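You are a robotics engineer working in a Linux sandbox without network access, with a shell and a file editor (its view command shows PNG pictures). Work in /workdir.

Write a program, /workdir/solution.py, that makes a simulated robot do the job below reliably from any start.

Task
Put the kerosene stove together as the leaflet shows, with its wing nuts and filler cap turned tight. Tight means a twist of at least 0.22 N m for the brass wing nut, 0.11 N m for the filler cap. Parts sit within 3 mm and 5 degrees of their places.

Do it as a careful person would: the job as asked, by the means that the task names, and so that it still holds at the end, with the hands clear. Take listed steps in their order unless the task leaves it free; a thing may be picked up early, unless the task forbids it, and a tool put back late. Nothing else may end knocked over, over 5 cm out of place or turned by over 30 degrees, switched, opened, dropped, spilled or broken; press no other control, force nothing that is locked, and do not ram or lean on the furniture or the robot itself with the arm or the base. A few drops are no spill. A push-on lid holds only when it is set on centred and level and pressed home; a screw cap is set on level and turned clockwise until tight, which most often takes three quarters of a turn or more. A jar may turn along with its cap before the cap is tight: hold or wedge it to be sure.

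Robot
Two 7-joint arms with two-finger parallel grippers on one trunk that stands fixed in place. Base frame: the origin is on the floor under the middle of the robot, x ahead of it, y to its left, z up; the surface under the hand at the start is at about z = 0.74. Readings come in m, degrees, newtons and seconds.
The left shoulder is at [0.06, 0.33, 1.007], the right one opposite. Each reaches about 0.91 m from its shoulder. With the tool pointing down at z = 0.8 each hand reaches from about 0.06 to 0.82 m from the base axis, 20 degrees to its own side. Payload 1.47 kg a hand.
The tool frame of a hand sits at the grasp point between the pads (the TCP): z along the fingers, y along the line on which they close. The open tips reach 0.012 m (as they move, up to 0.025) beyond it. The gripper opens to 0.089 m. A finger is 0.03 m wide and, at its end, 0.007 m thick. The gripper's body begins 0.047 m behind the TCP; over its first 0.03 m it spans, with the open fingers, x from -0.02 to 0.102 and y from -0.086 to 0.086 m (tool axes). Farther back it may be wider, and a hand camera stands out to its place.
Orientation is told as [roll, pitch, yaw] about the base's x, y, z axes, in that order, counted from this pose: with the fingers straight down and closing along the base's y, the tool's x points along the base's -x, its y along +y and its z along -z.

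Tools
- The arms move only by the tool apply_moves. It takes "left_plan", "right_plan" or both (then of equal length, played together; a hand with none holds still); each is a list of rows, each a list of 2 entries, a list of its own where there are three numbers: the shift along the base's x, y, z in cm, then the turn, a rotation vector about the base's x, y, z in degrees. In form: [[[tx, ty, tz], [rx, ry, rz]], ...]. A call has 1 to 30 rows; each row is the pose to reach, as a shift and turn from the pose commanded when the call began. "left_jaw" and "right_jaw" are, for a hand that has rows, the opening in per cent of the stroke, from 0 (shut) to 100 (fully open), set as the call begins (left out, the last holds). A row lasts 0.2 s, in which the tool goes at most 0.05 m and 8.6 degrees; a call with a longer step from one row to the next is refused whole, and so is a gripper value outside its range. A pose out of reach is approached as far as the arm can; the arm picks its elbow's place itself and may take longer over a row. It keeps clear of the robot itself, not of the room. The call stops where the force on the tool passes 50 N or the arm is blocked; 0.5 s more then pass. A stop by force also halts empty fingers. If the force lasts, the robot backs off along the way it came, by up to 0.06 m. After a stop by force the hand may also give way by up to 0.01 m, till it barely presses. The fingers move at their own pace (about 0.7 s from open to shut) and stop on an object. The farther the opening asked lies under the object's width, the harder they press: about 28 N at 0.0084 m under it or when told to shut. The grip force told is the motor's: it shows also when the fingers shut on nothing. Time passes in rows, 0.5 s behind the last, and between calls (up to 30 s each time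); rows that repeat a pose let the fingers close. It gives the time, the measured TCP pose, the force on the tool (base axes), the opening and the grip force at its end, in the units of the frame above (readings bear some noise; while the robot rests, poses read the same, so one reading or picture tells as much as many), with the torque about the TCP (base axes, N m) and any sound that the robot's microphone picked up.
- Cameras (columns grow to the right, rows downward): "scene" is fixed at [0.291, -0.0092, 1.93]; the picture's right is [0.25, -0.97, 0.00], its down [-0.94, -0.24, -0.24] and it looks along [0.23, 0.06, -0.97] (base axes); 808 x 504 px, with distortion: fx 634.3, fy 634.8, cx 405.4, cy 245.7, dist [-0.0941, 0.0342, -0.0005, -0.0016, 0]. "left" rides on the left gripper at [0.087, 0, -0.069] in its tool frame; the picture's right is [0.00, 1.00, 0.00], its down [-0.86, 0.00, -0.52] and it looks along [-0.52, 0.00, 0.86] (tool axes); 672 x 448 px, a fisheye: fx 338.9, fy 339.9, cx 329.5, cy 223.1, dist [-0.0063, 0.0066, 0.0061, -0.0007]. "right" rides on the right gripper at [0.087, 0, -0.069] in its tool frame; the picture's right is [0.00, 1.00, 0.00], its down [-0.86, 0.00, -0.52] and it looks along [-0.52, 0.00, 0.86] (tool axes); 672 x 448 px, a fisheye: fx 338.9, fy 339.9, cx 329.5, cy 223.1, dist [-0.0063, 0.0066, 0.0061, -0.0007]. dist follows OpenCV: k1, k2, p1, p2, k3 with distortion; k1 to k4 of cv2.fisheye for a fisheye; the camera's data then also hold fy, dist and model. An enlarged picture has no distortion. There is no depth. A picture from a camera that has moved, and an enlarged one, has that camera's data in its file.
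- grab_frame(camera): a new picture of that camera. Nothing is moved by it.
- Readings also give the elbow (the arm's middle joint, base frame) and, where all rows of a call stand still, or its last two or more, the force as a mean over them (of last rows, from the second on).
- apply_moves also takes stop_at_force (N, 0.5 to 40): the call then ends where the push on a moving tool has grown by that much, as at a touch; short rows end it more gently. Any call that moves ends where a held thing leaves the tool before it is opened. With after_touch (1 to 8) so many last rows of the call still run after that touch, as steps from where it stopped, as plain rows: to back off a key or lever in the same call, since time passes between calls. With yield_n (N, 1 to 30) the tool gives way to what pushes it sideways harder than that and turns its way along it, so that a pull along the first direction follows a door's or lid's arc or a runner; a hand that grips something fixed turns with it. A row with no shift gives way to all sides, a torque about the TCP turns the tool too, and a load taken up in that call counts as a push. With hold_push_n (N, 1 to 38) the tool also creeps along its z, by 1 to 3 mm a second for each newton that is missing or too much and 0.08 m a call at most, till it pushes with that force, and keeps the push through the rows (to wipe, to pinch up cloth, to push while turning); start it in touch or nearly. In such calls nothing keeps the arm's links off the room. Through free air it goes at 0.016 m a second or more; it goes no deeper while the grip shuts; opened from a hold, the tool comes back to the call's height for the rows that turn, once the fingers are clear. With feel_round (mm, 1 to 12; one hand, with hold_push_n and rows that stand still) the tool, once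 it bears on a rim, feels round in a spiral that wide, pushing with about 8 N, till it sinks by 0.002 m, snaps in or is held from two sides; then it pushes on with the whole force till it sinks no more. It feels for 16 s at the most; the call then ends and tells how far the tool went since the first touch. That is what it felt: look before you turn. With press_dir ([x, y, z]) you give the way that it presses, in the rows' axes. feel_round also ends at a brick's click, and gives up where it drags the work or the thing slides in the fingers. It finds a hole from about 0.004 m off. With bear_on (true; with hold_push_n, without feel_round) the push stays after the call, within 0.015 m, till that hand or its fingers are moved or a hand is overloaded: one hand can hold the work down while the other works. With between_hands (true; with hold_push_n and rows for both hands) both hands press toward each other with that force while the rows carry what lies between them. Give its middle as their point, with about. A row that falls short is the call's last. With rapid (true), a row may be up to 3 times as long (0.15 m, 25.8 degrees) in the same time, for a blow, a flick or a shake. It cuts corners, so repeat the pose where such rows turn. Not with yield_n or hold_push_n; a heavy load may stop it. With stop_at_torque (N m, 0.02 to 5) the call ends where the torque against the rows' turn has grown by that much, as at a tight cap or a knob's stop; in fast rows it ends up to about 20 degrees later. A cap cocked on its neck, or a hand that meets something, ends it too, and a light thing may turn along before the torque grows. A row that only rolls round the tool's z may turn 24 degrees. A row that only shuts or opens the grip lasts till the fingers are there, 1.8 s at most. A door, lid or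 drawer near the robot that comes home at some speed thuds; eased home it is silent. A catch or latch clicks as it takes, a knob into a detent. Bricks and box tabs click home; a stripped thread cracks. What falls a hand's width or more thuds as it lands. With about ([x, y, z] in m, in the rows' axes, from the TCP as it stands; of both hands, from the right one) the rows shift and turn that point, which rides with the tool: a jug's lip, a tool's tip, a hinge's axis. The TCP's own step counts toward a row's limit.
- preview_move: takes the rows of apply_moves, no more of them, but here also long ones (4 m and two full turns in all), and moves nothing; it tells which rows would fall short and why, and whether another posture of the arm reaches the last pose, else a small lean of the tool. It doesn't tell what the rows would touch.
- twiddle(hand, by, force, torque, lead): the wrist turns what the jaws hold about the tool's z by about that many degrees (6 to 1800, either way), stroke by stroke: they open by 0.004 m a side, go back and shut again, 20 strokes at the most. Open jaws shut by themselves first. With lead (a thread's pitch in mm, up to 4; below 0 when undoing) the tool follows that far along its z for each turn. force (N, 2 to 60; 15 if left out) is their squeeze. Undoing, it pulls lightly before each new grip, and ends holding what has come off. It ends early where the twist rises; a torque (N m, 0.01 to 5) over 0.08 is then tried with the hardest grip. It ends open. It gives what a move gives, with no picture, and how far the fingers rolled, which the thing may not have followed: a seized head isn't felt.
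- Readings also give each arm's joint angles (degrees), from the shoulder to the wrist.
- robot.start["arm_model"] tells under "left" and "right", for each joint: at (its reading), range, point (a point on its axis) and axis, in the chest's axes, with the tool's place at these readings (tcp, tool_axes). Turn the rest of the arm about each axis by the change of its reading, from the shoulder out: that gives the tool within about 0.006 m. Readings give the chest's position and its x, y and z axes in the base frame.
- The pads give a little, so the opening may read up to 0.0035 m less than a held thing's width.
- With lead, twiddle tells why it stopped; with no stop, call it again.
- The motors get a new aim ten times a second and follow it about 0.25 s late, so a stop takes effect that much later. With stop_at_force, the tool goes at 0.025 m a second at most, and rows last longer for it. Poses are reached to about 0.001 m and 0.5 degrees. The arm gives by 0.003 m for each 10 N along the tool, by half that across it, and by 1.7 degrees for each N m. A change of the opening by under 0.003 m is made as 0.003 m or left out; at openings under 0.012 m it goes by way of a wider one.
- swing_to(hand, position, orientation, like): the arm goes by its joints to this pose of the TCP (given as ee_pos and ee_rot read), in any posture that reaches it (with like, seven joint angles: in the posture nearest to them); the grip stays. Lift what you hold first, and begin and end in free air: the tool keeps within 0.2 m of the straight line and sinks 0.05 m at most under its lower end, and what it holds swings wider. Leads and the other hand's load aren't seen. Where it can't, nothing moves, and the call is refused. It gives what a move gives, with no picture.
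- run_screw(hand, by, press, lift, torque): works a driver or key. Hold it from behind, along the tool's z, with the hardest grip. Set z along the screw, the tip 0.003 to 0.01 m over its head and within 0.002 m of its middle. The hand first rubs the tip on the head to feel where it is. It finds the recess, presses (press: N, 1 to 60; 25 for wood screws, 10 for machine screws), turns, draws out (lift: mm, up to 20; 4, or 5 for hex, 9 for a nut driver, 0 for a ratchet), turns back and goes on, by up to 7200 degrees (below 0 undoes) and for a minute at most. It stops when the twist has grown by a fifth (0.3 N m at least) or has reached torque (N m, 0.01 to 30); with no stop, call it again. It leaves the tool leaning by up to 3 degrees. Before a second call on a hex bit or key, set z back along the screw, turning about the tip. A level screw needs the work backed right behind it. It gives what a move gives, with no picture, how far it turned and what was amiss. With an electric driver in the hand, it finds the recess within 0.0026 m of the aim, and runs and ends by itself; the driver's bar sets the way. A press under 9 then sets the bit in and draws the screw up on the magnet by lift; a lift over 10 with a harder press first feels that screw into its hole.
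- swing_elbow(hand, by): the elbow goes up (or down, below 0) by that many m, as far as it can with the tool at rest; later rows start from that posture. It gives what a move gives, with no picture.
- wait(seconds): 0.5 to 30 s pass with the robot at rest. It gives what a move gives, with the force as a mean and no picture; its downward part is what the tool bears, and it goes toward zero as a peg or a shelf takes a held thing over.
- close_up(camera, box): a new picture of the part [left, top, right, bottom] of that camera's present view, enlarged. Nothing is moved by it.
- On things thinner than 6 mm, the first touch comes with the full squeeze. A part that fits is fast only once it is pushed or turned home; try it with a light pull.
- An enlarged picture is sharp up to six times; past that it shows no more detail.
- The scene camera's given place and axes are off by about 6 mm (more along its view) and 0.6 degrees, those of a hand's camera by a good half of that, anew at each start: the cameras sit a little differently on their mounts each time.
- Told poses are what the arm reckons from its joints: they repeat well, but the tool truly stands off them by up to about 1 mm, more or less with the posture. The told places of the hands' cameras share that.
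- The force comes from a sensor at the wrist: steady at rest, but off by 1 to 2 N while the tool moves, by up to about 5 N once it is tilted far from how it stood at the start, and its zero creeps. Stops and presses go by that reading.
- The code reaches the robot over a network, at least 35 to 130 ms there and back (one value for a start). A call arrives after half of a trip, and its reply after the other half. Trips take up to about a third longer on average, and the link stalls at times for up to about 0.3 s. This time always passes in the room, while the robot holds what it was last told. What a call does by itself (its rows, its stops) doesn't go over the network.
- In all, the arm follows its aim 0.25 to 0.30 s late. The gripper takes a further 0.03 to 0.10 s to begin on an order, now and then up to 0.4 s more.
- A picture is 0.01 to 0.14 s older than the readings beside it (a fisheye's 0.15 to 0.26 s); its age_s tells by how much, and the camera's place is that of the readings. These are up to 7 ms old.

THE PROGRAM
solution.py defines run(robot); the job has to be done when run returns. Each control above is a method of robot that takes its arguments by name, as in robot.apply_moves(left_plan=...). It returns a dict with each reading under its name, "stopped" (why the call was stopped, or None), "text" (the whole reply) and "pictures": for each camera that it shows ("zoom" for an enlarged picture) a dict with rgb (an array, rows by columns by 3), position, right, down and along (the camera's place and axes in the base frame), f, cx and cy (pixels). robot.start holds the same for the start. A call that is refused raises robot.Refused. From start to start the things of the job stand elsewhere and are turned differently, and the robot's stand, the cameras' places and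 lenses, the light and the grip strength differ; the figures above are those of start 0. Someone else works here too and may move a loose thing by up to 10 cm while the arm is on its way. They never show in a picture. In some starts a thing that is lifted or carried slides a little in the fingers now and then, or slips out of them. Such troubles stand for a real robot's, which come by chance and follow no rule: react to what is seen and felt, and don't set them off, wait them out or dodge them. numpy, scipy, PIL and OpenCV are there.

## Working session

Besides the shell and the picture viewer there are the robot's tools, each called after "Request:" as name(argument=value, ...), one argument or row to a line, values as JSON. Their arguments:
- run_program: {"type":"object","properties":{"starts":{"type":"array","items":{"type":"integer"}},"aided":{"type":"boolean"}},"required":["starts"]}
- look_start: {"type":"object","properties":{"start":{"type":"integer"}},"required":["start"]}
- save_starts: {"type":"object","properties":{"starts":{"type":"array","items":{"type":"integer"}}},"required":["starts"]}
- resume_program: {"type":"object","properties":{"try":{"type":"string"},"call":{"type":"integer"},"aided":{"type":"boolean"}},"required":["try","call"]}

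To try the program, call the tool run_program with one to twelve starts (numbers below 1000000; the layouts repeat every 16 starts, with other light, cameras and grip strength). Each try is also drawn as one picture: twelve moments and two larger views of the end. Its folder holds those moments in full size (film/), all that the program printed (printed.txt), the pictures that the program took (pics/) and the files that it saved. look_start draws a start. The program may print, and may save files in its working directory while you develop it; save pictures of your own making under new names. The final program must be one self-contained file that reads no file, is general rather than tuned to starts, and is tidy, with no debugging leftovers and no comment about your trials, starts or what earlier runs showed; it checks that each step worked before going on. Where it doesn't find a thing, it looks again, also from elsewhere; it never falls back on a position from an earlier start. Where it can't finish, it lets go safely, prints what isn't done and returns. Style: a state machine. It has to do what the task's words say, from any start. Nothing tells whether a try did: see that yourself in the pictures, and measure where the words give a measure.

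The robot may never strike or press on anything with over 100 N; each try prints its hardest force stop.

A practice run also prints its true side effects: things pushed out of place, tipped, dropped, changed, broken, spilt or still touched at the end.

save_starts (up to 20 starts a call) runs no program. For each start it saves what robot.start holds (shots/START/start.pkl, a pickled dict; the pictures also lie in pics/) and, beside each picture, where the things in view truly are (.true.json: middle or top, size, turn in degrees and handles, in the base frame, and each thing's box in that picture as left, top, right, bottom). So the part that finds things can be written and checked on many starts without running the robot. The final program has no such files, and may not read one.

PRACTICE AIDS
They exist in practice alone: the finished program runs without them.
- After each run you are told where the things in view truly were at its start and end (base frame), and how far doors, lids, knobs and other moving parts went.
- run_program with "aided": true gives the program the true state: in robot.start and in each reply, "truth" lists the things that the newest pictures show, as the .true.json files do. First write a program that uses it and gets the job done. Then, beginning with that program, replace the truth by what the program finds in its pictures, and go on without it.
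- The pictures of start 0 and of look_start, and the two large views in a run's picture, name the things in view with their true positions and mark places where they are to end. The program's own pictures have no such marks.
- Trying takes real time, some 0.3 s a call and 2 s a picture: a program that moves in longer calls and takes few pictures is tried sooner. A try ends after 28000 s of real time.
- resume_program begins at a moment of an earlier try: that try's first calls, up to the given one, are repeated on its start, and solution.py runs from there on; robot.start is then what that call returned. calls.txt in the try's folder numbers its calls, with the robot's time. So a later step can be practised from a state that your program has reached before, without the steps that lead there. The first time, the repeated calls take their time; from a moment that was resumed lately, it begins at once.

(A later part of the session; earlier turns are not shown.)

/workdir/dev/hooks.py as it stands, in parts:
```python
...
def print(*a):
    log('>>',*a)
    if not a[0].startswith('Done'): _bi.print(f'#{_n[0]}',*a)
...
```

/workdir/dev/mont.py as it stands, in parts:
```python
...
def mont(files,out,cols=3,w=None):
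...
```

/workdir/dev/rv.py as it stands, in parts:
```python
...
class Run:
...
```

```bash
cd /workdir/runs/062_start169 && grep -n "Done\|Setback\|elsewhere" log.txt; a=$(grep -n "Done: wide sleeve" log.txt | cut -d: -f1); b=$(grep -n "Done: plate" log.txt | cut -d: -f1); sed -n "${a},${b}p" log.txt | sed 's/ | q.*//' | cut -c1-200
```

```text
88:>> Done: wick.
117:>> Done: wick.
146:>> Done: wick.
175:>> Done: wick.
204:>> Done: wick.
233:>> Done: wick.
262:>> Done: dipstick.
354:>> Done: cap.
385:>> Done: narrow sleeve.
416:>> Done: spreader.
447:>> Done: wide sleeve.
476:>> Done: chimney.
548:>> Done: plate.
670:>> Done: nut.
789:>> Done: nut.
902:>> Done: nut.
967:>> Setback: the pan ring doesn't go into its place.
989:>> Done: pan ring.
>> Done: wide sleeve.
== plan chimney real 778
  errand chimney left seat 1.5 0,-0,45 -> 0,-0,165 cpu 1
== fetch chimney real 779
#303 t613 l16 jaw=24.7 P415.9,35.2,933.8 R0.0,-0.1,45.0 F-0.5,-0.7,0.5 T0.10,-0.06,0.00 w22.0/0 
  fit review pan ring M(0.71,247) d-0.5,-1.9,-0.0 r-0.0,-0.0,-0.0 s-0.2
  fit review chimney M(0.68,168) d0.3,-1.1,-0.0 r0.0,-0.0,-0.0 s-0.4
  find_near fetch chimney M(0.90,222) d0.2,-0.4,-0.0 r0.0,-0.0,0.0 s-0.2
== pick chimney real 785
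#306 t614 l1 force=4 P416.0,35.2,934.1 R-0.1,-0.1,45.0 F-0.5,-0.5,0.5 T0.07,-0.05,0.00 w22.0/0 
#307 t619 l20 force=4 P416.1,34.8,838.5 R0.0,-0.1,45.0 F-0.3,-0.3,0.5 T0.03,-0.04,0.00 w22.0/0 
#308 t620 l1 jaw=0 P416.1,34.8,838.6 R0.0,-0.2,45.0 F-0.4,-0.4,0.8 T0.07,-0.05,-0.02 w4.9/26 
#309 t622 l7  P416.0,34.7,933.9 R0.1,-0.1,45.0 F-0.3,-0.6,-1.2 T0.14,0.02,-0.01 w4.3/27 
== aim chimney real 794
#310 t627 l22  P559.5,144.3,1074.8 R0.2,-0.1,164.9 F-0.6,-0.6,-0.5 T-0.02,-0.04,0.01 w4.3/26 
  fit look_at_stove tank M(0.81,433) d-0.4,-0.2,-0.0 r0.0,-0.0,0.4 s-0.0
#312 t629 l2  P559.3,144.5,1042.1 R0.3,-0.1,165.1 F-0.9,-0.2,-1.0 T-0.05,-0.10,0.00 w4.3/26 
  find_held look_at_load chimney M(0.89,199) d-1.4,0.9,0.7 r-0.7,-0.2,0.0 s-0.1
  find_exactly look_at_guide tank M(0.80,133) d0.1,-0.1,0.0 r0.0,0.0,0.0 s0.0
== insert chimney real 806
#314 t631 l5 force=4 P560.8,143.3,1021.5 R-0.5,-0.2,165.2 F-0.5,-0.1,-0.7 T-0.08,-0.05,-0.01 w4.3/26 
#315 t633 l7 force=4 P560.9,143.2,1008.5 R-0.5,-0.3,165.1 F-0.7,-0.2,-0.9 T-0.06,-0.07,0.00 w4.3/27 
#316 t637 l14 force=4 P560.3,143.6,942.9 R-0.5,-0.3,165.1 F-0.5,0.0,-0.8 T-0.08,-0.05,0.00 w4.9/26 
== release chimney real 816
#317 t638 l1 jaw=14.6 P560.9,143.3,943.7 R-0.5,-0.2,165.1 F-0.6,-0.1,0.5 T0.01,-0.07,0.00 w12.8/0 
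#318 t639 l5  P560.4,143.4,1004.0 R-0.5,-0.2,165.1 F-0.5,-0.4,0.3 T0.05,-0.06,-0.01 w12.8/0 
== check chimney real 818
  find_exactly look_at_guide tank M(0.87,153) d0.1,0.3,0.0 r-0.0,0.0,-0.1 s0.1
  fit looks_seated chimney M(0.92,218) d-0.5,-0.8,-0.6 r0.1,-0.0,-0.0 s0.1
>> Done: chimney.
== plan plate real 820
  errand nut right RELAY [383.7,-5.7,740.0 | 0.0,0.0,-120.0] 2.2 0,0,-39 -> 0,-0,-120 cpu 3
== fetch plate real 822
#320 t646 l15  P347.0,445.6,1160.6 R0.1,0.2,-158.0 F-0.5,-0.7,0.8 T0.10,-0.06,0.00 w12.8/0 
#321 t648 rswing_to  P590.2,-329.7,1159.7 R0.1,-0.3,179.9 F-0.8,0.7,0.5 T-0.07,-0.12,0.01 w23.6/0 
#322 t654 r27 jaw=29.2 P418.0,254.4,861.1 R-0.1,0.0,-38.8 F-0.8,0.3,0.3 T-0.02,-0.11,0.00 w26.5/0 
  fit review nut M(0.88,154) d-0.5,-0.8,-0.0 r-0.0,0.0,1.1 s-2.4
  fit review nut M(0.82,128) d-0.6,-0.2,-0.0 r-0.0,0.0,0.4 s-2.0
  find_near fetch nut M(0.92,164) d0.8,-0.6,-0.0 r-0.0,0.0,1.2 s-0.2
== pick plate real 835
#325 t655 r1 force=4 P418.9,254.6,861.8 R-0.1,0.0,-37.7 F-0.9,0.3,0.8 T-0.03,-0.11,0.00 w26.5/0 
#326 t660 r20 force=4 P419.3,254.6,766.9 R-0.1,0.0,-37.8 F-0.6,0.4,0.6 T-0.04,-0.08,0.01 w26.5/0 
#327 t661 r1 jaw=0 P419.3,254.6,767.1 R-0.1,0.0,-37.8 F-0.8,0.0,1.0 T0.00,-0.10,0.01 w14.4/28 
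#328 t663 r7  P419.1,254.9,861.8 R-0.1,0.0,-37.8 F-0.3,0.2,0.3 T-0.02,-0.04,0.01 w14.4/29 
== aim plate real 843
#329 t666 r12  P383.8,-5.9,862.9 R0.0,-0.2,-120.2 F-0.8,0.4,0.4 T-0.05,-0.12,0.01 w14.4/28 
  find_held look_at_load nut M(0.95,166) d0.4,-0.2,0.2 r0.1,0.3,0.5 s-0.5
== insert plate real 848
#332 t670 r17 force=4 P383.2,-6.0,781.6 R0.0,-0.2,-119.6 F-0.8,0.5,0.5 T-0.06,-0.10,0.01 w14.4/28 
#333 t672 r7 force=4 P383.4,-6.3,769.1 R0.0,-0.2,-119.6 F-0.7,0.1,0.4 T0.00,-0.10,0.01 w14.4/28 
#334 t674 r2 force=4 P383.3,-6.2,766.7 R0.0,-0.2,-119.6 F-0.4,0.5,0.8 T-0.07,-0.04,0.01 w14.4/28 the force on the tool chan
== release plate real 857
#335 t675 r1 jaw=25.3 P383.3,-6.3,766.7 R0.0,-0.2,-119.6 F-0.4,0.2,0.7 T-0.01,-0.05,0.01 w22.3/0 
#336 t676 r4  P383.9,-6.2,826.8 R0.0,-0.2,-119.6 F-0.9,0.2,0.8 T-0.02,-0.12,0.01 w22.3/0 
== plan plate real 859
  errand plate left RELAY [537.6,472.1,756.1 | -3.8,6.7,-25.5] 1.5 -0,0,-86 -> -8,0,-86 cpu 2
== fetch plate real 861
#337 t683 r22  P347.2,-445.2,1160.3 R0.0,-0.1,157.8 F-0.5,0.9,0.8 T-0.10,-0.06,0.01 w22.3/0 
#338 t686 lswing_to  P589.7,331.3,1160.7 R0.0,0.0,179.8 F-0.6,0.0,0.5 T-0.01,-0.06,0.00 w12.8/0 
#339 t691 l21 jaw=20.2 P561.6,481.7,863.5 R0.1,-0.1,-86.3 F-0.8,-0.2,0.6 T0.03,-0.09,0.00 w18.0/0 
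  fit review plate M(0.68,319) d-0.7,-0.8,-0.0 r0.0,0.0,-0.4 s-0.2
  find_near fetch plate M(0.76,375) d-0.1,-0.9,0.0 r0.0,-0.0,-0.2 s0.1
== pick plate real 874
#342 t693 l1 force=4 P561.7,480.9,863.5 R0.1,-0.1,-86.4 F-0.5,-0.3,0.6 T0.04,-0.06,0.00 w18.0/0 
#343 t698 l20 force=4 P561.2,480.2,768.6 R0.1,-0.1,-86.4 F-0.5,-0.6,0.5 T0.08,-0.06,0.00 w18.0/0 
#344 t699 l1 jaw=0 P561.3,480.5,768.6 R0.3,-0.1,-86.3 F-0.8,-0.2,1.1 T0.00,-0.22,0.04 w3.2/26 
== slide plate real 881
#345 t706 l30 force=25 P461.8,468.5,813.7 R-10.8,-0.2,-86.3 F-0.1,-0.3,0.0 T0.08,-0.15,-0.03 w3.2/25 
#346 t708 l9 force=25 P424.3,464.3,802.7 R-8.2,-0.1,-86.2 F-0.9,-0.5,0.2 T0.03,-0.16,-0.01 w2.9/25 
#347 t709 l1 jaw=20.2 P424.4,464.2,802.7 R-8.2,-0.1,-86.2 F-0.1,-0.4,0.5 T0.06,-0.01,-0.01 w18.0/0 
#348 t711 l6  P424.4,464.7,898.4 R-8.2,-0.1,-86.2 F-0.2,-0.5,0.6 T0.07,-0.02,-0.01 w18.0/0 
  find_near slide plate M(0.60,289) d-2.3,-0.0,-0.0 r0.0,0.0,-0.6 s-0.2
== plan plate real 898
  errand plate left seat 0.9 -18,-8,-166 -> -17,0,130 cpu 1
== fetch plate real 898
#350 t716 l12 jaw=89.9 P517.0,555.9,869.2 R-18.5,-7.8,-166.3 F-0.3,-0.5,1.1 T0.03,-0.06,-0.04 w79.6/0 
  fit review plate M(0.67,182) d1.6,-0.1,-0.0 r-0.0,0.0,0.2 s-0.1
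  fit review rack M(0.61,85) d4.0,-0.7,-0.0 r-0.0,-0.0,0.2 s-0.0
  find_near fetch plate M(0.71,277) d1.0,-0.6,0.0 r-0.0,0.0,0.1 s0.2
== pick plate real 904
#353 t718 l1 force=4 P517.6,554.7,868.7 R-18.5,-7.8,-166.2 F-0.1,-0.3,0.8 T0.00,-0.01,-0.02 w79.6/0 
#354 t722 l20 force=4 P517.7,555.3,773.7 R-18.5,-7.8,-166.2 F-0.2,-0.6,1.0 T0.05,-0.03,-0.03 w79.6/0 
#355 t724 l1 jaw=0 P517.8,555.2,774.0 R-18.7,-7.6,-166.2 F0.3,-0.9,0.8 T0.12,-0.19,-0.07 w58.3/28 
#356 t726 l7  P518.0,555.0,868.9 R-18.7,-7.8,-166.2 F0.0,-0.3,-2.0 T0.24,0.06,-0.02 w58.3/28 
== aim plate real 912
#357 t731 l20  P641.8,255.8,991.8 R-17.3,0.1,130.1 F-0.8,-0.4,-2.1 T0.18,-0.24,-0.04 w58.3/28 
  fit look_at_stove tank M(0.60,145) d-0.0,-0.7,0.0 r-0.0,0.0,-0.4 s0.2
  search_stove look_at_stove tank M(0.18,72) d-59.4,9.6,0.1 r0.1,-0.0,16.4 s0.0
#359 t736 l2  P642.3,255.8,987.4 R-17.2,0.2,129.9 F-0.7,-0.3,-2.1 T0.17,-0.23,-0.01 w58.3/28 
  find_held look_at_load plate M(0.74,131) d0.4,-0.1,-0.7 r-0.6,-0.5,-0.0 s0.1
  find_exactly look_at_guide tank M(0.63,31) d-0.9,0.1,0.0 r-0.0,-0.0,-0.0 s-0.0
== insert plate real 929
#361 t739 l3 force=4 P640.6,256.5,972.8 R-17.6,0.2,129.9 F-0.5,-0.1,-2.1 T0.15,-0.20,-0.01 w58.3/28 
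#362 t741 l7 force=4 P640.1,255.8,960.3 R-17.6,0.2,129.9 F-0.6,-0.5,-1.6 T0.19,-0.20,0.00 w58.3/27 
#363 t742 l2 force=4 P640.8,255.9,955.0 R-17.6,0.2,129.9 F-0.5,-0.4,-1.6 T0.17,-0.18,0.00 w58.3/28 
== release plate real 936
#364 t744 l1 jaw=81.6 P640.8,255.9,955.2 R-17.8,0.7,129.9 F-0.5,-0.3,0.7 T0.02,-0.02,-0.01 w72.4/0 
#365 t745 l3  P640.8,255.9,988.6 R-17.7,0.7,129.9 F-0.5,-0.4,0.8 T0.02,-0.01,-0.01 w72.4/0 
== check plate real 939
  find_exactly look_at_guide tank M(0.67,69) d1.4,0.3,0.0 r-0.0,0.0,0.0 s0.0
  fit looks_seated plate M(0.72,185) d0.6,-0.0,0.6 r0.5,0.1,0.2 s0.1
>> Done: plate.
```

View /workdir/runs/062_start169/film.png

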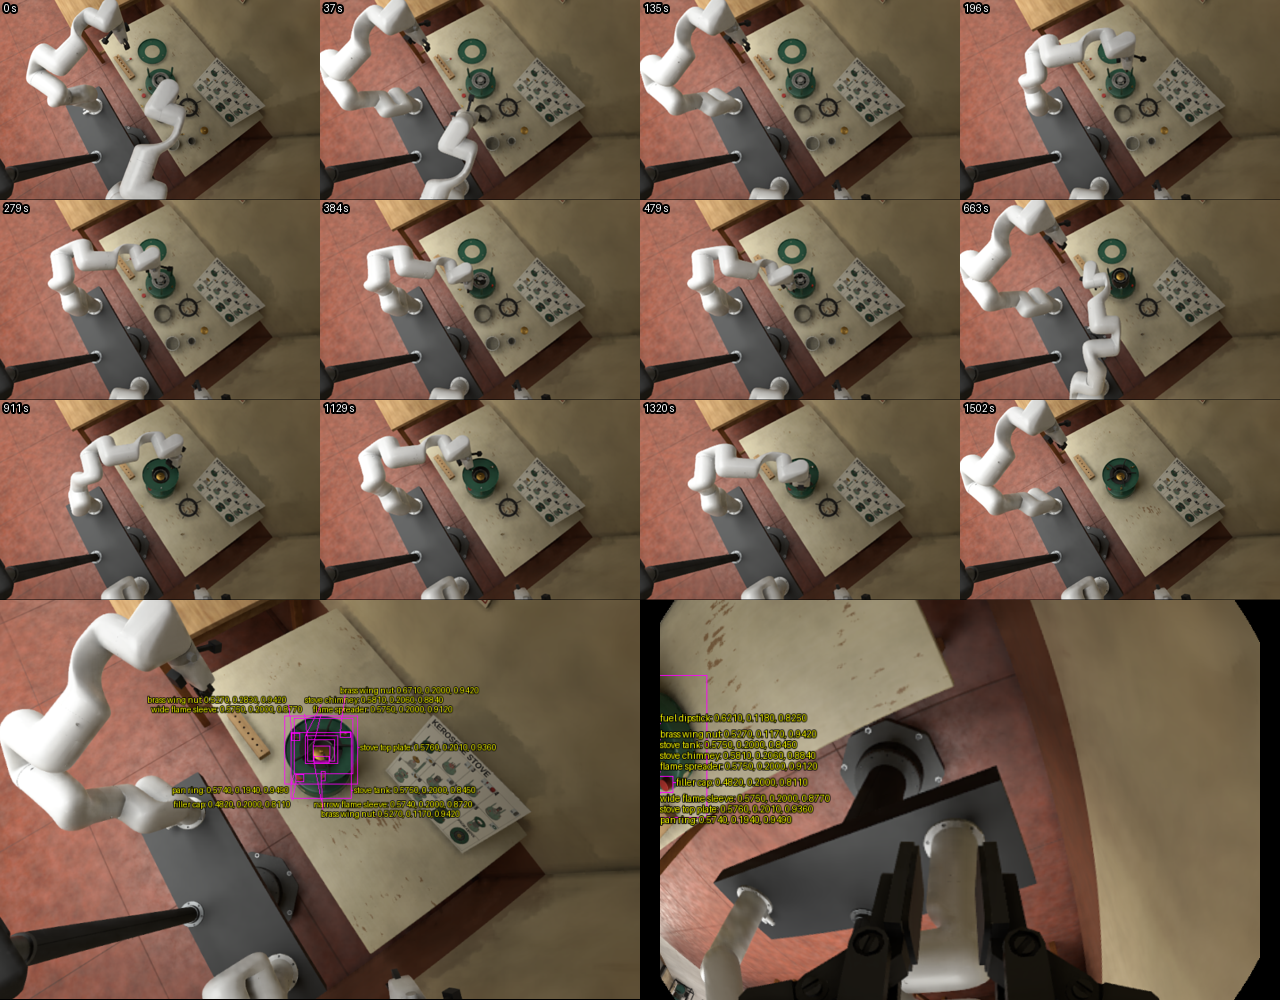

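```bash
cd /workdir/runs/062_start169 && sed -n "902,995p" log.txt | sed 's/ | q.*//' | cut -c1-170; ls o06[89]* o07* 2>/dev/null
```

```text
>> Done: nut.
== plan pan ring real 2298
  errand pan ring left seat 0.5 0,0,136 -> 0,0,108 cpu 0
== fetch pan ring real 2298
#673 t1394 l14 jaw=24.7 P610.3,-26.1,886.3 R0.1,0.0,135.5 F-0.7,0.0,0.4 T-0.01,-0.07,0.00 w21.6/0 
  fit review pan ring M(0.80,223) d0.3,-1.1,0.0 r0.0,0.0,-0.1 s0.1
  find_near fetch pan ring M(0.75,237) d-0.0,-1.1,0.0 r0.0,0.0,0.1 s0.4
== pick pan ring real 2304
#676 t1396 l1 force=4 P609.8,-27.6,886.4 R0.1,-0.1,135.5 F-0.7,0.1,0.2 T-0.02,-0.07,0.01 w21.6/0 
#677 t1400 l20 force=4 P609.8,-27.7,791.6 R0.1,0.0,135.5 F-0.4,0.0,0.3 T0.00,-0.03,0.01 w21.6/0 
#678 t1402 l1 jaw=0 P609.8,-27.7,791.7 R0.1,0.0,135.6 F-0.7,0.3,0.3 T-0.04,-0.06,0.05 w5.9/28 
#679 t1404 l7  P609.1,-27.8,887.0 R0.0,-0.1,135.5 F-0.6,0.0,-2.9 T0.10,0.06,0.00 w5.9/28 
== aim pan ring real 2314
#680 t1407 l12  P558.3,250.3,1027.8 R0.0,-0.2,107.9 F-0.6,0.5,-3.1 T0.08,0.00,0.01 w5.9/28 
  fit look_at_stove tank M(0.55,522) d1.0,0.5,0.0 r0.0,-0.0,-0.3 s0.1
  search_stove look_at_stove tank M(0.21,231) d-5.4,10.3,0.0 r0.1,-0.0,-10.5 s-0.4
#682 t1416 l2  P558.4,250.2,1027.9 R0.1,0.3,107.4 F-0.7,0.3,-2.8 T0.11,-0.01,0.01 w5.9/28 
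  find_held look_at_load pan ring M(0.64,149) d0.1,0.0,0.1 r-0.8,-0.6,0.4 s-0.0
  find_exactly look_at_guide plate M(0.88,220) d0.6,1.2,0.0 r-0.0,-0.0,0.0 s0.2
== insert pan ring real 2342
#684 t1419 l8 force=4 P558.1,250.7,989.2 R-0.8,0.6,107.9 F-0.7,0.6,-3.1 T0.06,-0.01,0.01 w5.9/28 
#685 t1422 l7 force=4 P558.2,251.4,980.9 R-0.8,0.8,107.9 F-0.2,0.2,-1.8 T-0.02,-0.04,0.04 w5.9/27 the force on the tool chan
#686 t1422 l1  P557.8,251.6,988.9 R-0.7,0.5,107.9 F-1.0,0.4,-3.0 T0.09,-0.07,0.01 w5.9/28 
#687 t1423 l1 force=4 P556.9,252.3,989.1 R-0.3,0.6,108.4 F-0.8,0.3,-3.5 T0.13,-0.04,0.02 w5.9/27 
#688 t1425 l7 force=4 P557.7,252.0,981.4 R-0.3,0.6,108.4 F-0.1,-0.6,-3.3 T0.09,-0.05,0.04 w5.9/26 the force on the tool chan
#689 t1426 l1  P557.6,252.4,990.9 R-0.3,0.6,108.4 F-0.6,0.2,-3.0 T0.12,0.01,0.01 w5.9/28 
#690 t1427 l1 force=4 P558.6,249.7,990.2 R-0.6,0.7,107.9 F-0.9,0.2,-3.1 T0.12,-0.03,0.01 w5.9/28 
#691 t1429 l7 force=4 P558.7,250.3,981.2 R-0.6,0.9,107.9 F-0.5,0.4,-2.1 T0.00,-0.06,0.03 w5.9/27 the force on the tool chan
#692 t1430 l1  P558.8,249.8,989.5 R-0.6,0.7,107.9 F-0.4,0.4,-3.1 T0.09,0.02,0.01 w5.9/28 
#693 t1431 l1 force=4 P556.3,252.0,989.5 R-0.6,0.7,107.9 F-0.6,0.6,-2.8 T0.07,0.00,0.01 w5.9/28 
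#694 t1433 l7 force=4 P556.9,250.9,981.3 R-0.6,0.9,108.2 F0.2,0.0,-2.6 T-0.01,-0.11,0.08 w5.9/28 the force on the tool chan
#695 t1434 l1  P555.8,251.8,990.0 R-0.7,0.5,108.1 F-0.6,0.3,-3.3 T0.11,0.00,0.01 w5.9/28 
#696 t1435 l1 force=4 P559.2,250.7,990.2 R-0.7,0.5,108.1 F-0.6,0.5,-3.1 T0.07,0.00,0.01 w5.9/28 
#697 t1437 l7 force=4 P559.4,250.9,981.6 R-0.7,0.8,108.1 F-0.2,-0.1,-1.3 T-0.05,-0.08,0.04 w5.9/28 the force on the tool chan
#698 t1438 l1  P559.0,251.1,989.0 R-1.0,0.1,108.1 F-0.5,0.4,-3.3 T0.09,0.02,0.01 w5.9/27 
#699 t1439 l1 force=4 P556.7,250.0,989.9 R-1.0,0.1,108.1 F-0.6,0.6,-3.3 T0.06,0.00,0.00 w5.9/28 
#700 t1441 l7 force=4 P557.0,249.5,981.8 R-1.2,0.5,108.2 F-0.5,0.4,-2.0 T-0.04,-0.09,0.03 w5.9/28 the force on the tool chan
#701 t1442 l1  P556.7,250.1,988.7 R-0.6,0.2,108.2 F-0.3,0.5,-2.7 T0.07,0.05,0.01 w5.9/28 
#702 t1443 l1 force=4 P558.4,253.0,989.3 R-0.3,0.3,108.3 F-0.4,0.2,-3.2 T0.12,0.02,0.01 w5.9/28 
#703 t1445 l7 force=4 P559.6,252.8,980.7 R-0.3,0.9,108.4 F-0.7,0.4,-1.7 T-0.03,-0.10,0.04 w5.9/28 the force on the tool chan
#704 t1446 l1  P558.9,252.2,990.2 R-0.3,0.3,108.1 F-0.7,0.2,-2.8 T0.10,-0.01,0.00 w5.9/28 
#705 t1447 l1 force=4 P555.2,254.0,989.7 R-0.4,0.1,107.8 F-0.6,0.3,-3.0 T0.13,0.01,0.00 w5.9/28 
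#706 t1449 l7 force=4 P556.7,252.7,983.8 R-0.7,0.4,107.9 F1.4,-1.2,-1.7 T0.05,-0.15,0.10 w5.9/28 the force on the tool chan
#707 t1450 l1  P555.5,253.5,988.7 R-0.6,0.2,107.7 F-0.8,0.6,-3.2 T0.06,-0.03,0.01 w5.9/27 
#708 t1451 l2 force=4 P559.4,249.6,989.8 R-0.5,0.6,108.2 F-0.6,0.6,-3.4 T0.05,0.00,0.01 w5.9/28 
#709 t1453 l7 force=4 P559.3,249.6,981.9 R-0.5,0.6,108.2 F-0.9,0.0,-3.1 T0.15,-0.04,0.01 w5.9/28 the force on the tool chan
#710 t1454 l1  P558.7,249.1,989.5 R-0.5,0.6,108.2 F-1.0,0.0,-3.3 T0.15,-0.06,0.01 w5.9/28 
#711 t1454 l1 force=4 P557.9,247.8,989.9 R-0.5,0.6,108.2 F-0.6,0.2,-2.8 T0.11,0.00,0.02 w5.9/28 
#712 t1456 l7 force=4 P557.3,249.0,982.6 R-0.5,0.8,108.4 F-0.3,1.8,-2.3 T0.10,0.00,0.03 w5.9/28 the force on the tool chan
#713 t1457 l1  P556.7,247.9,988.6 R-0.5,0.7,108.3 F-1.1,0.8,-3.5 T0.07,-0.05,0.02 w5.9/28 
#714 t1458 l2 force=4 P559.2,253.0,989.1 R-0.6,0.3,107.7 F-0.8,0.4,-3.1 T0.10,-0.03,0.00 w5.9/28 
#715 t1460 l7 force=4 P559.3,252.8,981.1 R-0.6,0.7,107.7 F-0.5,0.2,-1.7 T-0.02,-0.08,0.04 w5.9/28 the force on the tool chan
#716 t1461 l1  P559.2,253.1,989.4 R-0.6,0.5,107.6 F-1.0,0.3,-3.1 T0.11,-0.06,0.01 w5.9/28 
#717 t1462 l1 force=4 P555.0,250.8,988.9 R-0.9,0.6,108.1 F-0.7,0.4,-3.1 T0.09,-0.01,0.01 w5.9/28 
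#718 t1464 l7 force=4 P556.0,250.4,983.2 R-0.9,0.7,108.3 F1.1,0.3,-2.0 T0.06,-0.03,0.10 w5.9/28 the force on the tool chan
#719 t1465 l1  P554.4,250.0,989.5 R-0.9,0.6,108.1 F-0.9,0.2,-3.3 T0.12,-0.04,0.01 w5.9/28 
#720 t1466 l2 force=4 P559.6,252.1,989.4 R-0.5,0.6,108.1 F-0.9,0.5,-2.7 T0.07,-0.04,0.01 w5.9/27 
#721 t1468 l7 force=4 P560.3,251.9,980.7 R-0.5,0.8,108.1 F-0.5,0.4,-1.5 T-0.05,-0.05,0.02 w5.9/28 the force on the tool chan
#722 t1469 l1  P559.9,252.0,989.2 R-0.5,0.6,108.1 F-0.6,0.4,-3.2 T0.09,0.01,0.01 w5.9/28 
#723 t1470 l1 force=4 P556.7,255.5,989.1 R-0.5,0.3,108.1 F-0.8,0.2,-3.0 T0.11,-0.02,0.01 w5.9/27 
#724 t1472 l7 force=4 P556.9,255.6,985.0 R-0.4,0.3,108.1 F-0.2,0.4,-2.1 T0.03,0.05,0.02 w5.9/28 the force on the tool chan
#725 t1473 l1  P556.5,255.7,988.8 R-0.5,0.3,108.1 F-1.0,0.3,-3.4 T0.11,-0.06,0.01 w5.9/28 
#726 t1474 l2 force=4 P559.6,245.8,989.1 R-0.7,0.7,108.0 F-1.1,0.4,-3.1 T0.05,-0.07,0.01 w5.9/28 
#727 t1476 l7 force=4 P559.0,247.1,983.8 R-0.5,1.3,108.0 F-0.6,0.7,-2.3 T0.03,-0.01,0.02 w5.9/27 the force on the tool chan
#728 t1476 l1  P558.8,246.2,990.5 R-1.0,0.7,108.0 F-0.8,0.8,-3.3 T0.03,-0.04,0.01 w5.9/28 
>> Setback: the pan ring doesn't go into its place.
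== recover pan ring real 2485
#729 t1478 l5  P558.4,246.6,1050.0 R-0.9,0.6,108.0 F-0.6,0.4,-3.4 T0.08,-0.01,0.01 w5.9/28 
== aim pan ring real 2488
#730 t1479 l2  P557.8,251.1,1028.1 R-0.9,0.3,108.5 F-0.5,0.6,-3.0 T0.08,0.01,0.02 w5.9/28 
  fit look_at_stove tank M(0.55,510) d-0.1,0.5,-0.0 r0.0,-0.0,-0.5 s-0.2
  search_stove look_at_stove tank M(0.21,218) d-6.0,8.9,0.0 r0.1,-0.0,13.8 s-0.2
#732 t1486 l2  P557.8,251.0,1027.4 R-0.9,0.1,108.5 F-0.7,0.4,-3.1 T0.09,-0.02,0.02 w5.9/27 
  find_held look_at_load pan ring M(0.64,148) d-0.2,0.2,0.4 r-0.3,-0.7,0.7 s-0.0
  find_exactly look_at_guide plate M(0.82,206) d0.2,0.0,0.0 r-0.0,-0.0,0.0 s0.1
== insert pan ring real 2508
#734 t1490 l8 force=4 P558.5,250.9,990.1 R-0.5,0.1,108.5 F-0.6,0.6,-3.2 T0.06,0.00,0.01 w5.9/28 
#735 t1492 l7 force=4 P558.9,251.1,981.3 R-0.5,0.5,108.5 F-0.2,0.3,-1.8 T-0.05,-0.08,0.06 w5.9/27 the force on the tool chan
#736 t1493 l1  P558.9,251.1,989.3 R-0.5,0.2,108.5 F-0.5,0.5,-3.1 T0.08,0.01,0.01 w5.9/28 
#737 t1494 l1 force=4 P558.6,252.8,989.3 R-0.1,0.3,108.4 F-0.7,0.2,-3.3 T0.12,-0.01,0.01 w5.9/28 
#738 t1496 l7 force=4 P558.7,252.6,980.5 R0.0,0.9,108.5 F-0.5,0.6,-1.3 T-0.07,-0.07,0.04 w5.9/27 the force on the tool chan
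== release pan ring real 2530
#739 t1497 l1 jaw=15.7 P558.7,252.5,980.7 R-0.5,0.5,108.4 F-0.2,0.7,-0.1 T-0.11,0.01,0.02 w14.0/0 
#740 t1498 l4  P558.7,252.1,1030.6 R-0.5,0.6,108.5 F-0.4,-0.1,-0.2 T0.00,-0.03,0.01 w14.0/0 
== check pan ring real 2534
  find_exactly look_at_guide plate M(0.95,148) d-0.1,0.0,0.0 r0.0,0.0,-0.0 s0.2
  fit looks_seated pan ring M(0.65,200) d0.1,0.6,2.2 r-0.4,1.4,0.6 s0.0
>> Done: pan ring.
== plan  real 2535
== finish  real 2535
#742 t1502 l16  P346.9,445.6,1160.3 R-0.2,-0.3,-158.1 F-0.3,0.5,0.2 T-0.09,0.00,0.02 w14.0/0 
>> The stove is put together.
o0681_look_at_stove_tank.jpg
o0683_look_at_guide_plate.jpg
o0683_look_at_load_pan_ring.jpg
o0731_look_at_stove_tank.jpg
o0733_look_at_guide_plate.jpg
o0733_look_at_load_pan_ring.jpg
o0741_look_at_guide_plate.jpg
o0741_looks_seated_pan_ring.jpg
```

```bash
cd /workdir && cat src/b_parts.py
```

```text
# ------------------------------------------------------------------------------------------------- parts

WICK_TUBES = [polar(34, angle) for angle in range(0, 360, 60)]
POSTS = [polar(96, angle) for angle in (90, 210, 330)]
NECK = polar(93, -90)
GAUGE_TUBE = polar(94.5, 30)
RACK_HOLES = [(x, 0, 8) for x in range(-90, 71, 32)]
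BARS = range(0, 360, 72)


def sleeve(outer, height):
    return Shape([Tube(outer, outer - 3, 0, height)],
                 [circle(outer, height), circle(outer - 3, height), circle(outer, 0)],
                 [Flank((outer, outer), (4, height - 4))])


def wing(yaw):
    profile = [(6.5, 9.3), (7.5, 15), (10, 17.5), (13, 18), (16, 16.5), (17, 13), (15, 8.5), (7.5, 3)]
    return [polyline(*[(x, y, z) for x, z in profile], yaw=yaw, step=1.5) for y in (-1.7, 1.7)]


SHAPES = {
    "tank": Shape(
        [Tube(114, 0, 0, 60), Tube(36, 0, 60, 91), Tube(64, 41, 91, 98.2), Tube(53.9, 48.8, 98, 106.2),
         Tube(27, 0, 91, 98.2), Tube(19, 0, 98, 110.2), Tube(10.4, 8.7, 60, 76.2, NECK),
         Tube(6.6, 4.4, 60, 84.2, GAUGE_TUBE)]
        + [Tube(7.3, 5.3, 60, 101.2, at) for at in WICK_TUBES]
        + [tube for at in POSTS for tube in (Tube(7, 0, 60, 190, at), Tube(3, 0, 190, 211, at))],
        [circle(19, 110.2), circle(22.05, 98.2), circle(27, 98.2), circle(41, 98.2), circle(48.8, 106.2),
         circle(53.9, 106.2), circle(64, 98.2)]
        + [circle(radius, 101.2, at) for at in WICK_TUBES for radius in (5.3, 7.3)]
        + [circle(radius, 76.2, NECK) for radius in (8.7, 10.4)]
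        + [circle(radius, 84.2, GAUGE_TUBE) for radius in (4.4, 6.6)]
        + [edge for at in POSTS for edge in (circle(7, 190, at), circle(2.2, 211, at))],
        [flank for at in POSTS for flank in (Flank((7, 7), (110, 186), at), Flank((3, 3), (193, 209), at))],
        period=360),
    "rack": Shape(
        [Box((-120, 120), (-25, 25), (0, 32))],
        [polyline((-120, -25, z), (120, -25, z), (120, 25, z), (-120, 25, z), (-120, -25, z)) for z in (0, 32)],
        period=180),
    "wick": Shape([Tube(3.9, 0, 2, 58.5), Tube(3, 0, 0, 60)], [circle(4, 51.3)],
                  lathe((0, 0), (3, 0), (4, 2.2), (4, 51.3)) + lathe((3.85, 51.3), (3.85, 59.15), (0, 60))),
    "dipstick": Shape(
        [Tube(3, 0, 2.7, 33.5), Tube(1.5, 0, 0, 2.7), Tube(7.4, 0, 36.5, 48.2), Tube(5, 0, 33.5, 51)], [circle(5, 51)],
        lathe((0, 0), (1.5, 0), (3, 2.7), (3, 33.5)) + lathe((0, 33.5), (5.5, 33.5), (7.5, 36.5), (7.5, 48.2), (5, 51)),
        step=4 * MM, heart=42.25 * MM),
    "cap": Shape(
        [Tube(15.4, 11.5, 0, 16.5), Tube(14.7, 0, 14, 17)], [circle(11.5, 0), circle(15.45, 0), circle(14.75, 17)],
        lathe((15.45, 0), (15.45, 16.3), (14.75, 17))),
    "narrow sleeve": sleeve(26, 68),
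    "wide sleeve": sleeve(46, 78),
    "chimney": sleeve(60, 84),
    "spreader": Shape([Tube(22, 0, 0, 6), Tube(28, 0, 6, 9), Tube(7.5, 0, 9, 28)],
                      [circle(28, 9), circle(28, 6)], [Flank((7.5, 7.5), (16, 25))]),
    "plate": Shape(
        [Tube(120.5, 62.2, 0, 2.5), Tube(120.5, 117.5, 0, 12)],
        [circle(120.5, 12), circle(117.5, 12), circle(120.5, 0), circle(62.2, 2.5)]
        + [circle(4, 2.5, at) for at in POSTS], period=120),
    "nut": Shape(
        [Tube(7, 3.15, 0, 9), Box((6, 17), (-1.7, 1.7), (7, 17)), Box((6, 17), (-1.7, 1.7), (7, 17), 180)],
        [circle(7.5, 0), circle(6.8, 9.3), circle(3.35, 9.3), *wing(0), *wing(180)],
        lathe((7.5, 0), (6.8, 9.3)), period=180, step=4 * MM),
    "pan ring": Shape(
        [Tube(60, 54, 0, 6), Tube(72, 54, 6, 10)]
        + [box for yaw in BARS for box in (Box((34, 101), (-3, 3), (29, 41), yaw),
                                           Box((56, 70), (-3, 3), (10, 29), yaw))],
        [circle(72, 10), circle(54, 10)]
        + [polyline((36, y, z), (99, y, z), yaw=yaw, step=5) for yaw in BARS for y in (-3, 3) for z in (29, 41)],
        period=72),
}


def fingertip(opening):
    """How far the fingertips reach beyond the TCP; the fingers swing on links."""
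    return math.sqrt(0.055 ** 2 - (0.035465 - (0.089 - opening) / 2) ** 2) - 0.030039


def hand_shape(opening):
    """The hand with its camera, in the tool frame."""
    return hand_with_gap(round(2 * opening / MM) / 2)


@functools.cache
def hand_with_gap(gap):
    half, tip = gap / 2, fingertip(gap * MM) / MM
    fingers = [box for side in (-1, 1) for box in (
        Box((-15, 15), (side * half, side * (half + 7)), (tip - 42, tip)),
        Box((-11, 11), (side * (half + 7), side * (half + 13.5)), (tip - 42, tip - 9)),
        Box((-15, 15), (side * (half - 10), side * (half + 19)), (tip - 58, tip - 38)),
        Box((-8, 8), (side * half, side * min(half + 50, 87)), (-95, tip - 52)))]
    body = [Box((-28, 32), (-51, 51), (-150, -45)), Box((-58, -28), (-20, 20), (-120, -80)),
            Box((92, 112), (-18, 18), (-102, -62)), Box((70, 92), (-18, 18), (-102, -74)),
            Box((30, 80), (-5, 5), (-135, -100)), Tube(48, 0, -290, -150)]
    shape = Shape(fingers + body, step=22 * MM)
    front = np.vstack([box.skin(9 * MM) for box in fingers[2::4] + fingers[3::4] + body[:4]])
    skin = np.vstack([shape.skin[shape.skin[:, 2] < -0.1], front[front[:, 2] > -0.1]]
                     + [box.skin(6 * MM) for box in fingers[0::4] + fingers[1::4]])
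    shape.skin = skin[np.min([solid.distance(skin) for solid in shape.solids], 0) > -MM]
    shape.solids = fingers + body[:1]
    return shape


LOOSE = 4.5 * MM


@dataclass
class Grip:
    """A way to hold a part: the tool's pose in the part's frame and the part's width there, give or take tolerance.

    The hand comes down from lift above, with the jaws at opening, goes the last bit, thrust, along its fingers,
    and feels up to sink farther for the table. It carries the part at a share of its usual pace, or draws it along
    the table, and opens by play to let go.
    """
    pose: np.ndarray
    width: float
    opening: float
    cost: float = 0.0
    lift: float = 0.095
    thrust: float = 0.0
    sink: float = 0.0
    tolerance: float = LOOSE
    pace: float = 1.0
    draws: bool = False
    play: float = 8 * MM

    @property
    def release(self):
        return max(self.width + self.play, 13 * MM)

    def turned(self, yaw):
        return replace(self, pose=frame(yaw=yaw) @ self.pose)


def pinches(point, depth, width, opening, pitches=(0, 10, -10, 20, -20, 30, -30), base=np.eye(4), cost=0.0, **manner):
    """Grips on a point, closing along y, with the lowest corner of the fingertips depth under it (all in mm)."""
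    grips = []
    for pitch, yaw in itertools.product(pitches, (0, 180)):
        cos, sin = polar(1, abs(pitch))
        inward = min(15, depth / max(2 * sin, 1e-9))
        upward = (depth - inward * sin) / cos
        pad = np.array([np.sign(pitch) * (inward - 15), 0, fingertip(width * MM) / MM - upward])
        pose = base @ tool_pose(np.array(point) * MM, 0, pitch, yaw) @ frame(-pad * MM)
        grips.append(Grip(pose, width * MM, opening * MM, cost + abs(pitch) / 7, **manner))
    return grips


def resting(kind, slant):
    """The pose of a part that touches the table, relative to its spot, when its top leans by slant toward x."""
    pose = frame(pitch=slant) @ frame(yaw=90 * (kind == "nut" and slant > 0)) @ frame(-SHAPES[kind].heart)
    return shifted(pose, z=-carry(pose, SHAPES[kind].skin)[:, 2].min())


ANY_TURN, HALF_TURN = range(0, 360, 15), range(0, 180, 15)


@dataclass
class Lie:
    """A way for a part to rest, and the grips for it, each also after the turns about the part's axis.

    A fallen part is righted: let go on the table at that slant, it tips on to its foot, or to its side first.
    Where the fingers reach under the part, they have to let go at drop (in mm) over its seat.
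    """
    slant: float
    grips: list = ()
    turns: range = (0,)
    righted: float = None
    drop: float = None
    on_table: bool = True


def by_ends(kind, slant, level, depth, cost=0):
    """Grips on both ends of a lying part, at a level over the table; they serve to move it, not to right it."""
    pose = resting(kind, slant)
    xs = carry(pose, SHAPES[kind].skin)[:, 0]
    middle, width = frame(((xs.min() + xs.max()) / 2, 0, 0), yaw=90), np.ptp(xs) / MM
    return pinches((0, 0, level), depth, width, min(width + 16, 89), base=inverse(pose) @ middle, cost=cost)


def lying(kind, slant, heights, depth, width, **manner):
    """The lie of a small part on its side, to be pinched at the first of the heights on its axis, or in need at any."""
    pose = resting(kind, slant)
    points = carry(pose, np.outer(heights, (0, 0, MM))) / MM
    level = points[0, 2]
    grips = pinches(points[0], depth, width, width + 13, (35, 45, 25, 55, 0, 15, -15, -30, -45), inverse(pose),
                    sink=2 * MM * (level - depth < 1))
    depth = min(depth, level - 1.5)
    for point in points:
        grips += pinches(point, depth, width, width + 8, (0, 15, -15, 30, -30), inverse(pose), cost=7)
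    return Lie(slant, grips + by_ends(kind, slant, level, depth, cost=8), **manner)


def toppled(kind, grips):
    """The lie of a sleeve on its side, to be righted by the grips at its rim."""
    return Lie(90, grips + by_ends(kind, 90, 2 * SHAPES[kind].radius / MM - 6, 10), (0, 180), righted=10)


STEEP = (-40, -30, -50, 40, 30, 50)
LIES = {
    "tank": [Lie(0)],
    "rack": [Lie(0)],
    "wick": [Lie(0, pinches((0, 0, 56), 10, 8, 22, (0, 10, -10, 20, -20)), HALF_TURN),
             lying("wick", 90, (52, 30, 4), 3.4, 8, drop=26)],
    "dipstick": [lying("dipstick", 83.5, 42.25, 6.7, 15)],
    "cap": [Lie(0, pinches((0, 0, 11), 7, 30.4, 44, (0,))
                + pinches((0, 0, 11), 9, 30.4, 44, (20, -20, 40, -40), cost=3), HALF_TURN),
            lying("cap", 90, 8.5, 9, 30.4, righted=20),
            lying("cap", 180, 8.5, 7, 30.4, righted=100, turns=ANY_TURN)],
    "narrow sleeve": [Lie(0, pinches((0, 0, 58), 12, 52, 70), HALF_TURN),
                      toppled("narrow sleeve", pinches((0, 0, 52), 18, 52, 70, STEEP))],
    "spreader": [Lie(0, pinches((0, 0, 22), 9, 15, 34), HALF_TURN),
                 lying("spreader", 137, 7.5, 10, 56, righted=50)],
    "wide sleeve": [Lie(0, pinches((0, 43.2, 73), 5, 5.7, 22), ANY_TURN),
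                    toppled("wide sleeve", pinches((0, 43.8, 74), 7, 4.5, 20, STEEP, thrust=0.03))],
    "chimney": [Lie(0, pinches((0, 57.5, 79), 5, 5, 22), ANY_TURN),
                toppled("chimney", pinches((0, 58, 80), 8, 4.5, 20, STEEP, thrust=0.03))],
    "plate": [Lie(0, pinches((0, 0, 1), 1, 57.65, 65, (0,), frame((0, -90 * MM, 0.7 * MM), roll=-1.2), sink=5 * MM,
                             tolerance=0.25 * MM, pace=0.5), range(0, 360, 20)),
              Lie(7.7, pinches((0, 0, 1), 1, 58.6, 80, (0,), frame((0, -93.5 * MM, -4.5 * MM), roll=-17), pace=0.7,
                               play=14 * MM), range(0, 360, 20), drop=9.5, on_table=False)],
    "nut": [Lie(0, pinches((0, 0, 5), 3, 14.5, 26) + pinches((0, 0, 13), 8, 34, 44, base=frame(yaw=90), cost=1.5)
                + pinches((0, 0, 14), 3, 3.8, 13, (0,), cost=6)),
            lying("nut", 94, 13, 5.8, 34, righted=20), lying("nut", 120, 13, 3.4, 34, righted=33)],
    "pan ring": [Lie(0, pinches((53, 0, 36), 9, 6, 22, (0,))
                     + pinches((53, 0, 36), 11, 6, 22, (10, -10, 20, -20), cost=3), BARS)],
}
LIES["dipstick"][0].grips += pinches((-11, 0, 7.5), 6.3, 15, 27, (0,), inverse(resting("dipstick", 83.5)), cost=2)
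RACK_GRIPS = [grip for x in (0, -32, 32) for grip in pinches((x, 0, 24), 12, 50, 64, cost=abs(x) / 32, draws=True)]
RIM_GRIPS = [grip for roll, aside in itertools.product((0, -12), (0, 15, -15, 30, -30))
             for rim in [frame(yaw=aside - 90) @ frame((0, 119 * MM, 8 * MM), roll)]
             for grip in pinches((0, 0, 0), 4, 5, 18, (0,), rim, abs(aside) / 8 + abs(roll) / 2, draws=True)]
HANDLES = {NECK: (70, 6, 21, (0, 15, -15)), GAUGE_TUBE: (76, 10, 13, (0, 15, -15)),
           **{spot: (130, 20, 14, (50, -45)) for spot in POSTS}}


def lie_of(thing):
    aloft = thing.position[2] > TABLE + 0.05
    return min(LIES[thing.kind], key=lambda lie: abs(lie.slant - lean(thing.pose)) + 10 * (aloft and lie.on_table))


def perched(thing):
    """Whether a thing rests on another or leans on one."""
    return thing.skin[:, 2].min() > TABLE + 1.5 * MM or abs(lie_of(thing).slant - lean(thing.pose)) > 3


def laid_down(thing):
    """The pose, relative to its spot, in which a thing comes to rest when it is let go on the table."""
    slants = [lie.slant for lie in LIES[thing.kind] if lie.on_table]
    return resting(thing.kind, min(slants, key=lambda slant: abs(slant - lean(thing.pose))))


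def propped(pose, side, slope):
    """The plate's pose with its edge raised on one side, given as a bearing in its own frame."""
    pivot = frame(yaw=side) @ frame((-SHAPES["plate"].radius, 0, 0))
    return pose @ pivot @ frame(pitch=-slope) @ inverse(pivot)


@functools.cache
def handle_grips(spot):
    """The grips on one of the tank's upright stubs that the hand can come down to without meeting the tank."""
    height, depth, width, pitches = HANDLES[spot]
    tank, ways = Thing("tank", SHAPES["tank"], np.eye(4)), frame(np.outer(span(0, 0.13, 0.015), (0, 0, 1)))
    return [grip for base in frame(np.r_[spot, 0] * MM, yaw=np.arange(0, 180, 20))
            for grip in pinches((0, 0, height), depth, width, width + 20, pitches, base, lift=0.13, draws=True)
            if tank.distance(carry(ways @ grip.pose, hand_shape(grip.opening).skin)).min() > MM]


@dataclass
class Thread:
    """How a part is screwed down, with lengths in mm.

    When set on, it stands slack above its home. The fingertips work at tips above its foot, and the jaws change
    between shut and wide. A winged part is driven by its wings, which lie loosely between the jaws.
    """
    pitch: float
    slack: float
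    tips: float
    shut: float
    wide: float
    torque: float
    winged: bool


CAP_THREAD = Thread(2.0, 4.5, 4.0, 0, 42, 0.2, False)
NUT_THREAD = Thread(1.0, 6.5, 10.5, 8, 40, 0.34, True)


@dataclass(eq=False)
class Seat:
    """Where a part belongs on the tank, with heights in mm.

    Its foot is home at level. Counted from there, it is brought at hover, meets its guide at entry, is surely in
    the guide below inside, and is let go at drop or, without one, where it bears.
    """
    kind: str
    spot: tuple
    level: float
    hover: float
    entry: float
    inside: float
    drop: float = None
    yaws: range = ANY_TURN
    thread: Thread = None
    guide: str = "tank"

    @property
    def rest(self):
        """How far over its home the part is when the hand lets go."""
        return (self.thread.slack if self.thread else self.drop or 0) * MM

    def pose(self, yaw=0):
        return frame(np.array([*self.spot, self.level]) * MM, yaw=yaw)


MIDDLE = (0, 0)
LEAFLET = [
    *(Seat("wick", spot, 60, 62, 41, 30, drop=9) for spot in WICK_TUBES),
    Seat("dipstick", GAUGE_TUBE, 60, 45, 24, 14, drop=3),
    Seat("cap", NECK, 62, 40, 14, 8, thread=CAP_THREAD),
    Seat("narrow sleeve", MIDDLE, 98.2, 40, 14, 3),
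    Seat("spreader", MIDDLE, 160.2, 35, 6, 3),
    Seat("wide sleeve", MIDDLE, 98.2, 105, 71, 6.5, drop=5),
    Seat("chimney", MIDDLE, 98.2, 105, 78, 7, drop=6.5),
    Seat("plate", MIDDLE, 190, 42, 21, 3, yaws=range(0, 360, 120)),
    *(Seat("nut", spot, 192.5, 40, 18.5, 14, thread=NUT_THREAD) for spot in POSTS),
    Seat("pan ring", MIDDLE, 186.5, 50, 6, 3, yaws=range(-90, 270, 72), guide="plate"),
]
ON_THE_TABLE = Seat("any", MIDDLE, 0, 95, 8, 14)
```

```bash
cd /workdir/runs/062_start169 && ls o03* o04* o05* | tr '\n' ' '; cat ../../dev/mont.py; sed -n 30,60p ../../dev/rv.py
```

```text
o0302_look_at_guide_tank.jpg o0302_looks_seated_wide_sleeve.jpg o0305_fetch_chimney.jpg o0311_look_at_stove_tank.jpg o0313_look_at_guide_tank.jpg o0313_look_at_load_chimney.jpg o0319_look_at_guide_tank.jpg o0319_looks_seated_chimney.jpg o0324_fetch_nut.jpg o0331_look_at_load_nut.jpg o0341_fetch_plate.jpg o0349_slide_plate.jpg o0352_fetch_plate.jpg o0358_look_at_stove_tank.jpg o0360_look_at_guide_tank.jpg o0360_look_at_load_plate.jpg o0366_look_at_guide_tank.jpg o0366_looks_seated_plate.jpg o0369_fetch_nut.jpg o0375_look_at_stove_tank.jpg o0377_look_at_guide_tank.jpg o0377_look_at_load_nut.jpg o0383_look_at_guide_tank.jpg o0383_looks_seated_nut.jpg o0385_look_at_guide_tank.jpg o0385_look_at_screw_nut.jpg o0387_look_at_guide_tank.jpg o0387_look_at_screw_nut.jpg o0475_fetch_nut.jpg o0482_look_at_stove_tank.jpg o0484_look_at_guide_tank.jpg o0484_look_at_load_nut.jpg o0490_look_at_guide_tank.jpg o0490_looks_seated_nut.jpg o0492_look_at_guide_tank.jpg o0492_look_at_screw_nut.jpg o0494_look_at_guide_tank.jpg o0494_look_at_screw_nut.jpg o0578_fetch_nut.jpg o0584_look_at_stove_tank.jpg o0586_look_at_guide_tank.jpg o0586_look_at_load_nut.jpg o0592_look_at_guide_tank.jpg o0592_looks_seated_nut.jpg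 o0594_look_at_guide_tank.jpg o0594_look_at_screw_nut.jpg o0596_look_at_guide_tank.jpg o0596_look_at_screw_nut.jpg import sys, numpy as np
from PIL import Image, ImageDraw
def mont(files,out,cols=3,w=None):
    ims=[Image.open(f).convert('RGB') if isinstance(f,str) else Image.fromarray(f) for f in files]
    if w: ims=[i.resize((w,int(i.height*w/i.width)),Image.LANCZOS) for i in ims]
    W=max(i.width for i in ims);H=max(i.height for i in ims)
    rows=(len(ims)+cols-1)//cols
    o=Image.new('RGB',(W*min(cols,len(ims)),H*rows))
    for k,i in enumerate(ims):
        if isinstance(files[k],str): ImageDraw.Draw(i).text((3,3),files[k].split('/')[-1],fill=(255,255,0))
        o.paste(i,((k%cols)*W,(k//cols)*H))
    o.save(out)
if __name__=='__main__':
    mont(sys.argv[4:],sys.argv[1],int(sys.argv[2]),int(sys.argv[3]))
def draw(v,things,others=(),scale=1):
    im=cv2.resize(v.rgb,None,fx=scale,fy=scale,interpolation=cv2.INTER_CUBIC)
    for t in things:
        e=v.visible_edges(t,[o for o in others if o is not t])
        for u in v.project(carry(t.pose,e[:,:3])): cv2.circle(im,tuple((((u+0.5)*scale-0.5)*16).round().astype(int).tolist()),18,(0,255,255),-1,cv2.LINE_AA,4)
    return im
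```

```bash
cd /workdir/dev && python - <<'EOF'
from rv import *
r=Run('062_start169')
print([c for c in r.calls if 318<c<400], [c for c in r.calls if c>580])
mont([r.files[n]+'.png' for n in (319,358,366,375,683,741)],'/workdir/v/m1.png',3,520)
EOF
```

```text
[319, 323, 324, 330, 331, 340, 341, 349, 351, 352, 358, 360, 366, 368, 369, 375, 377, 383, 385, 387] [584, 586, 592, 594, 596, 674, 675, 681, 683, 731, 733, 741]
```

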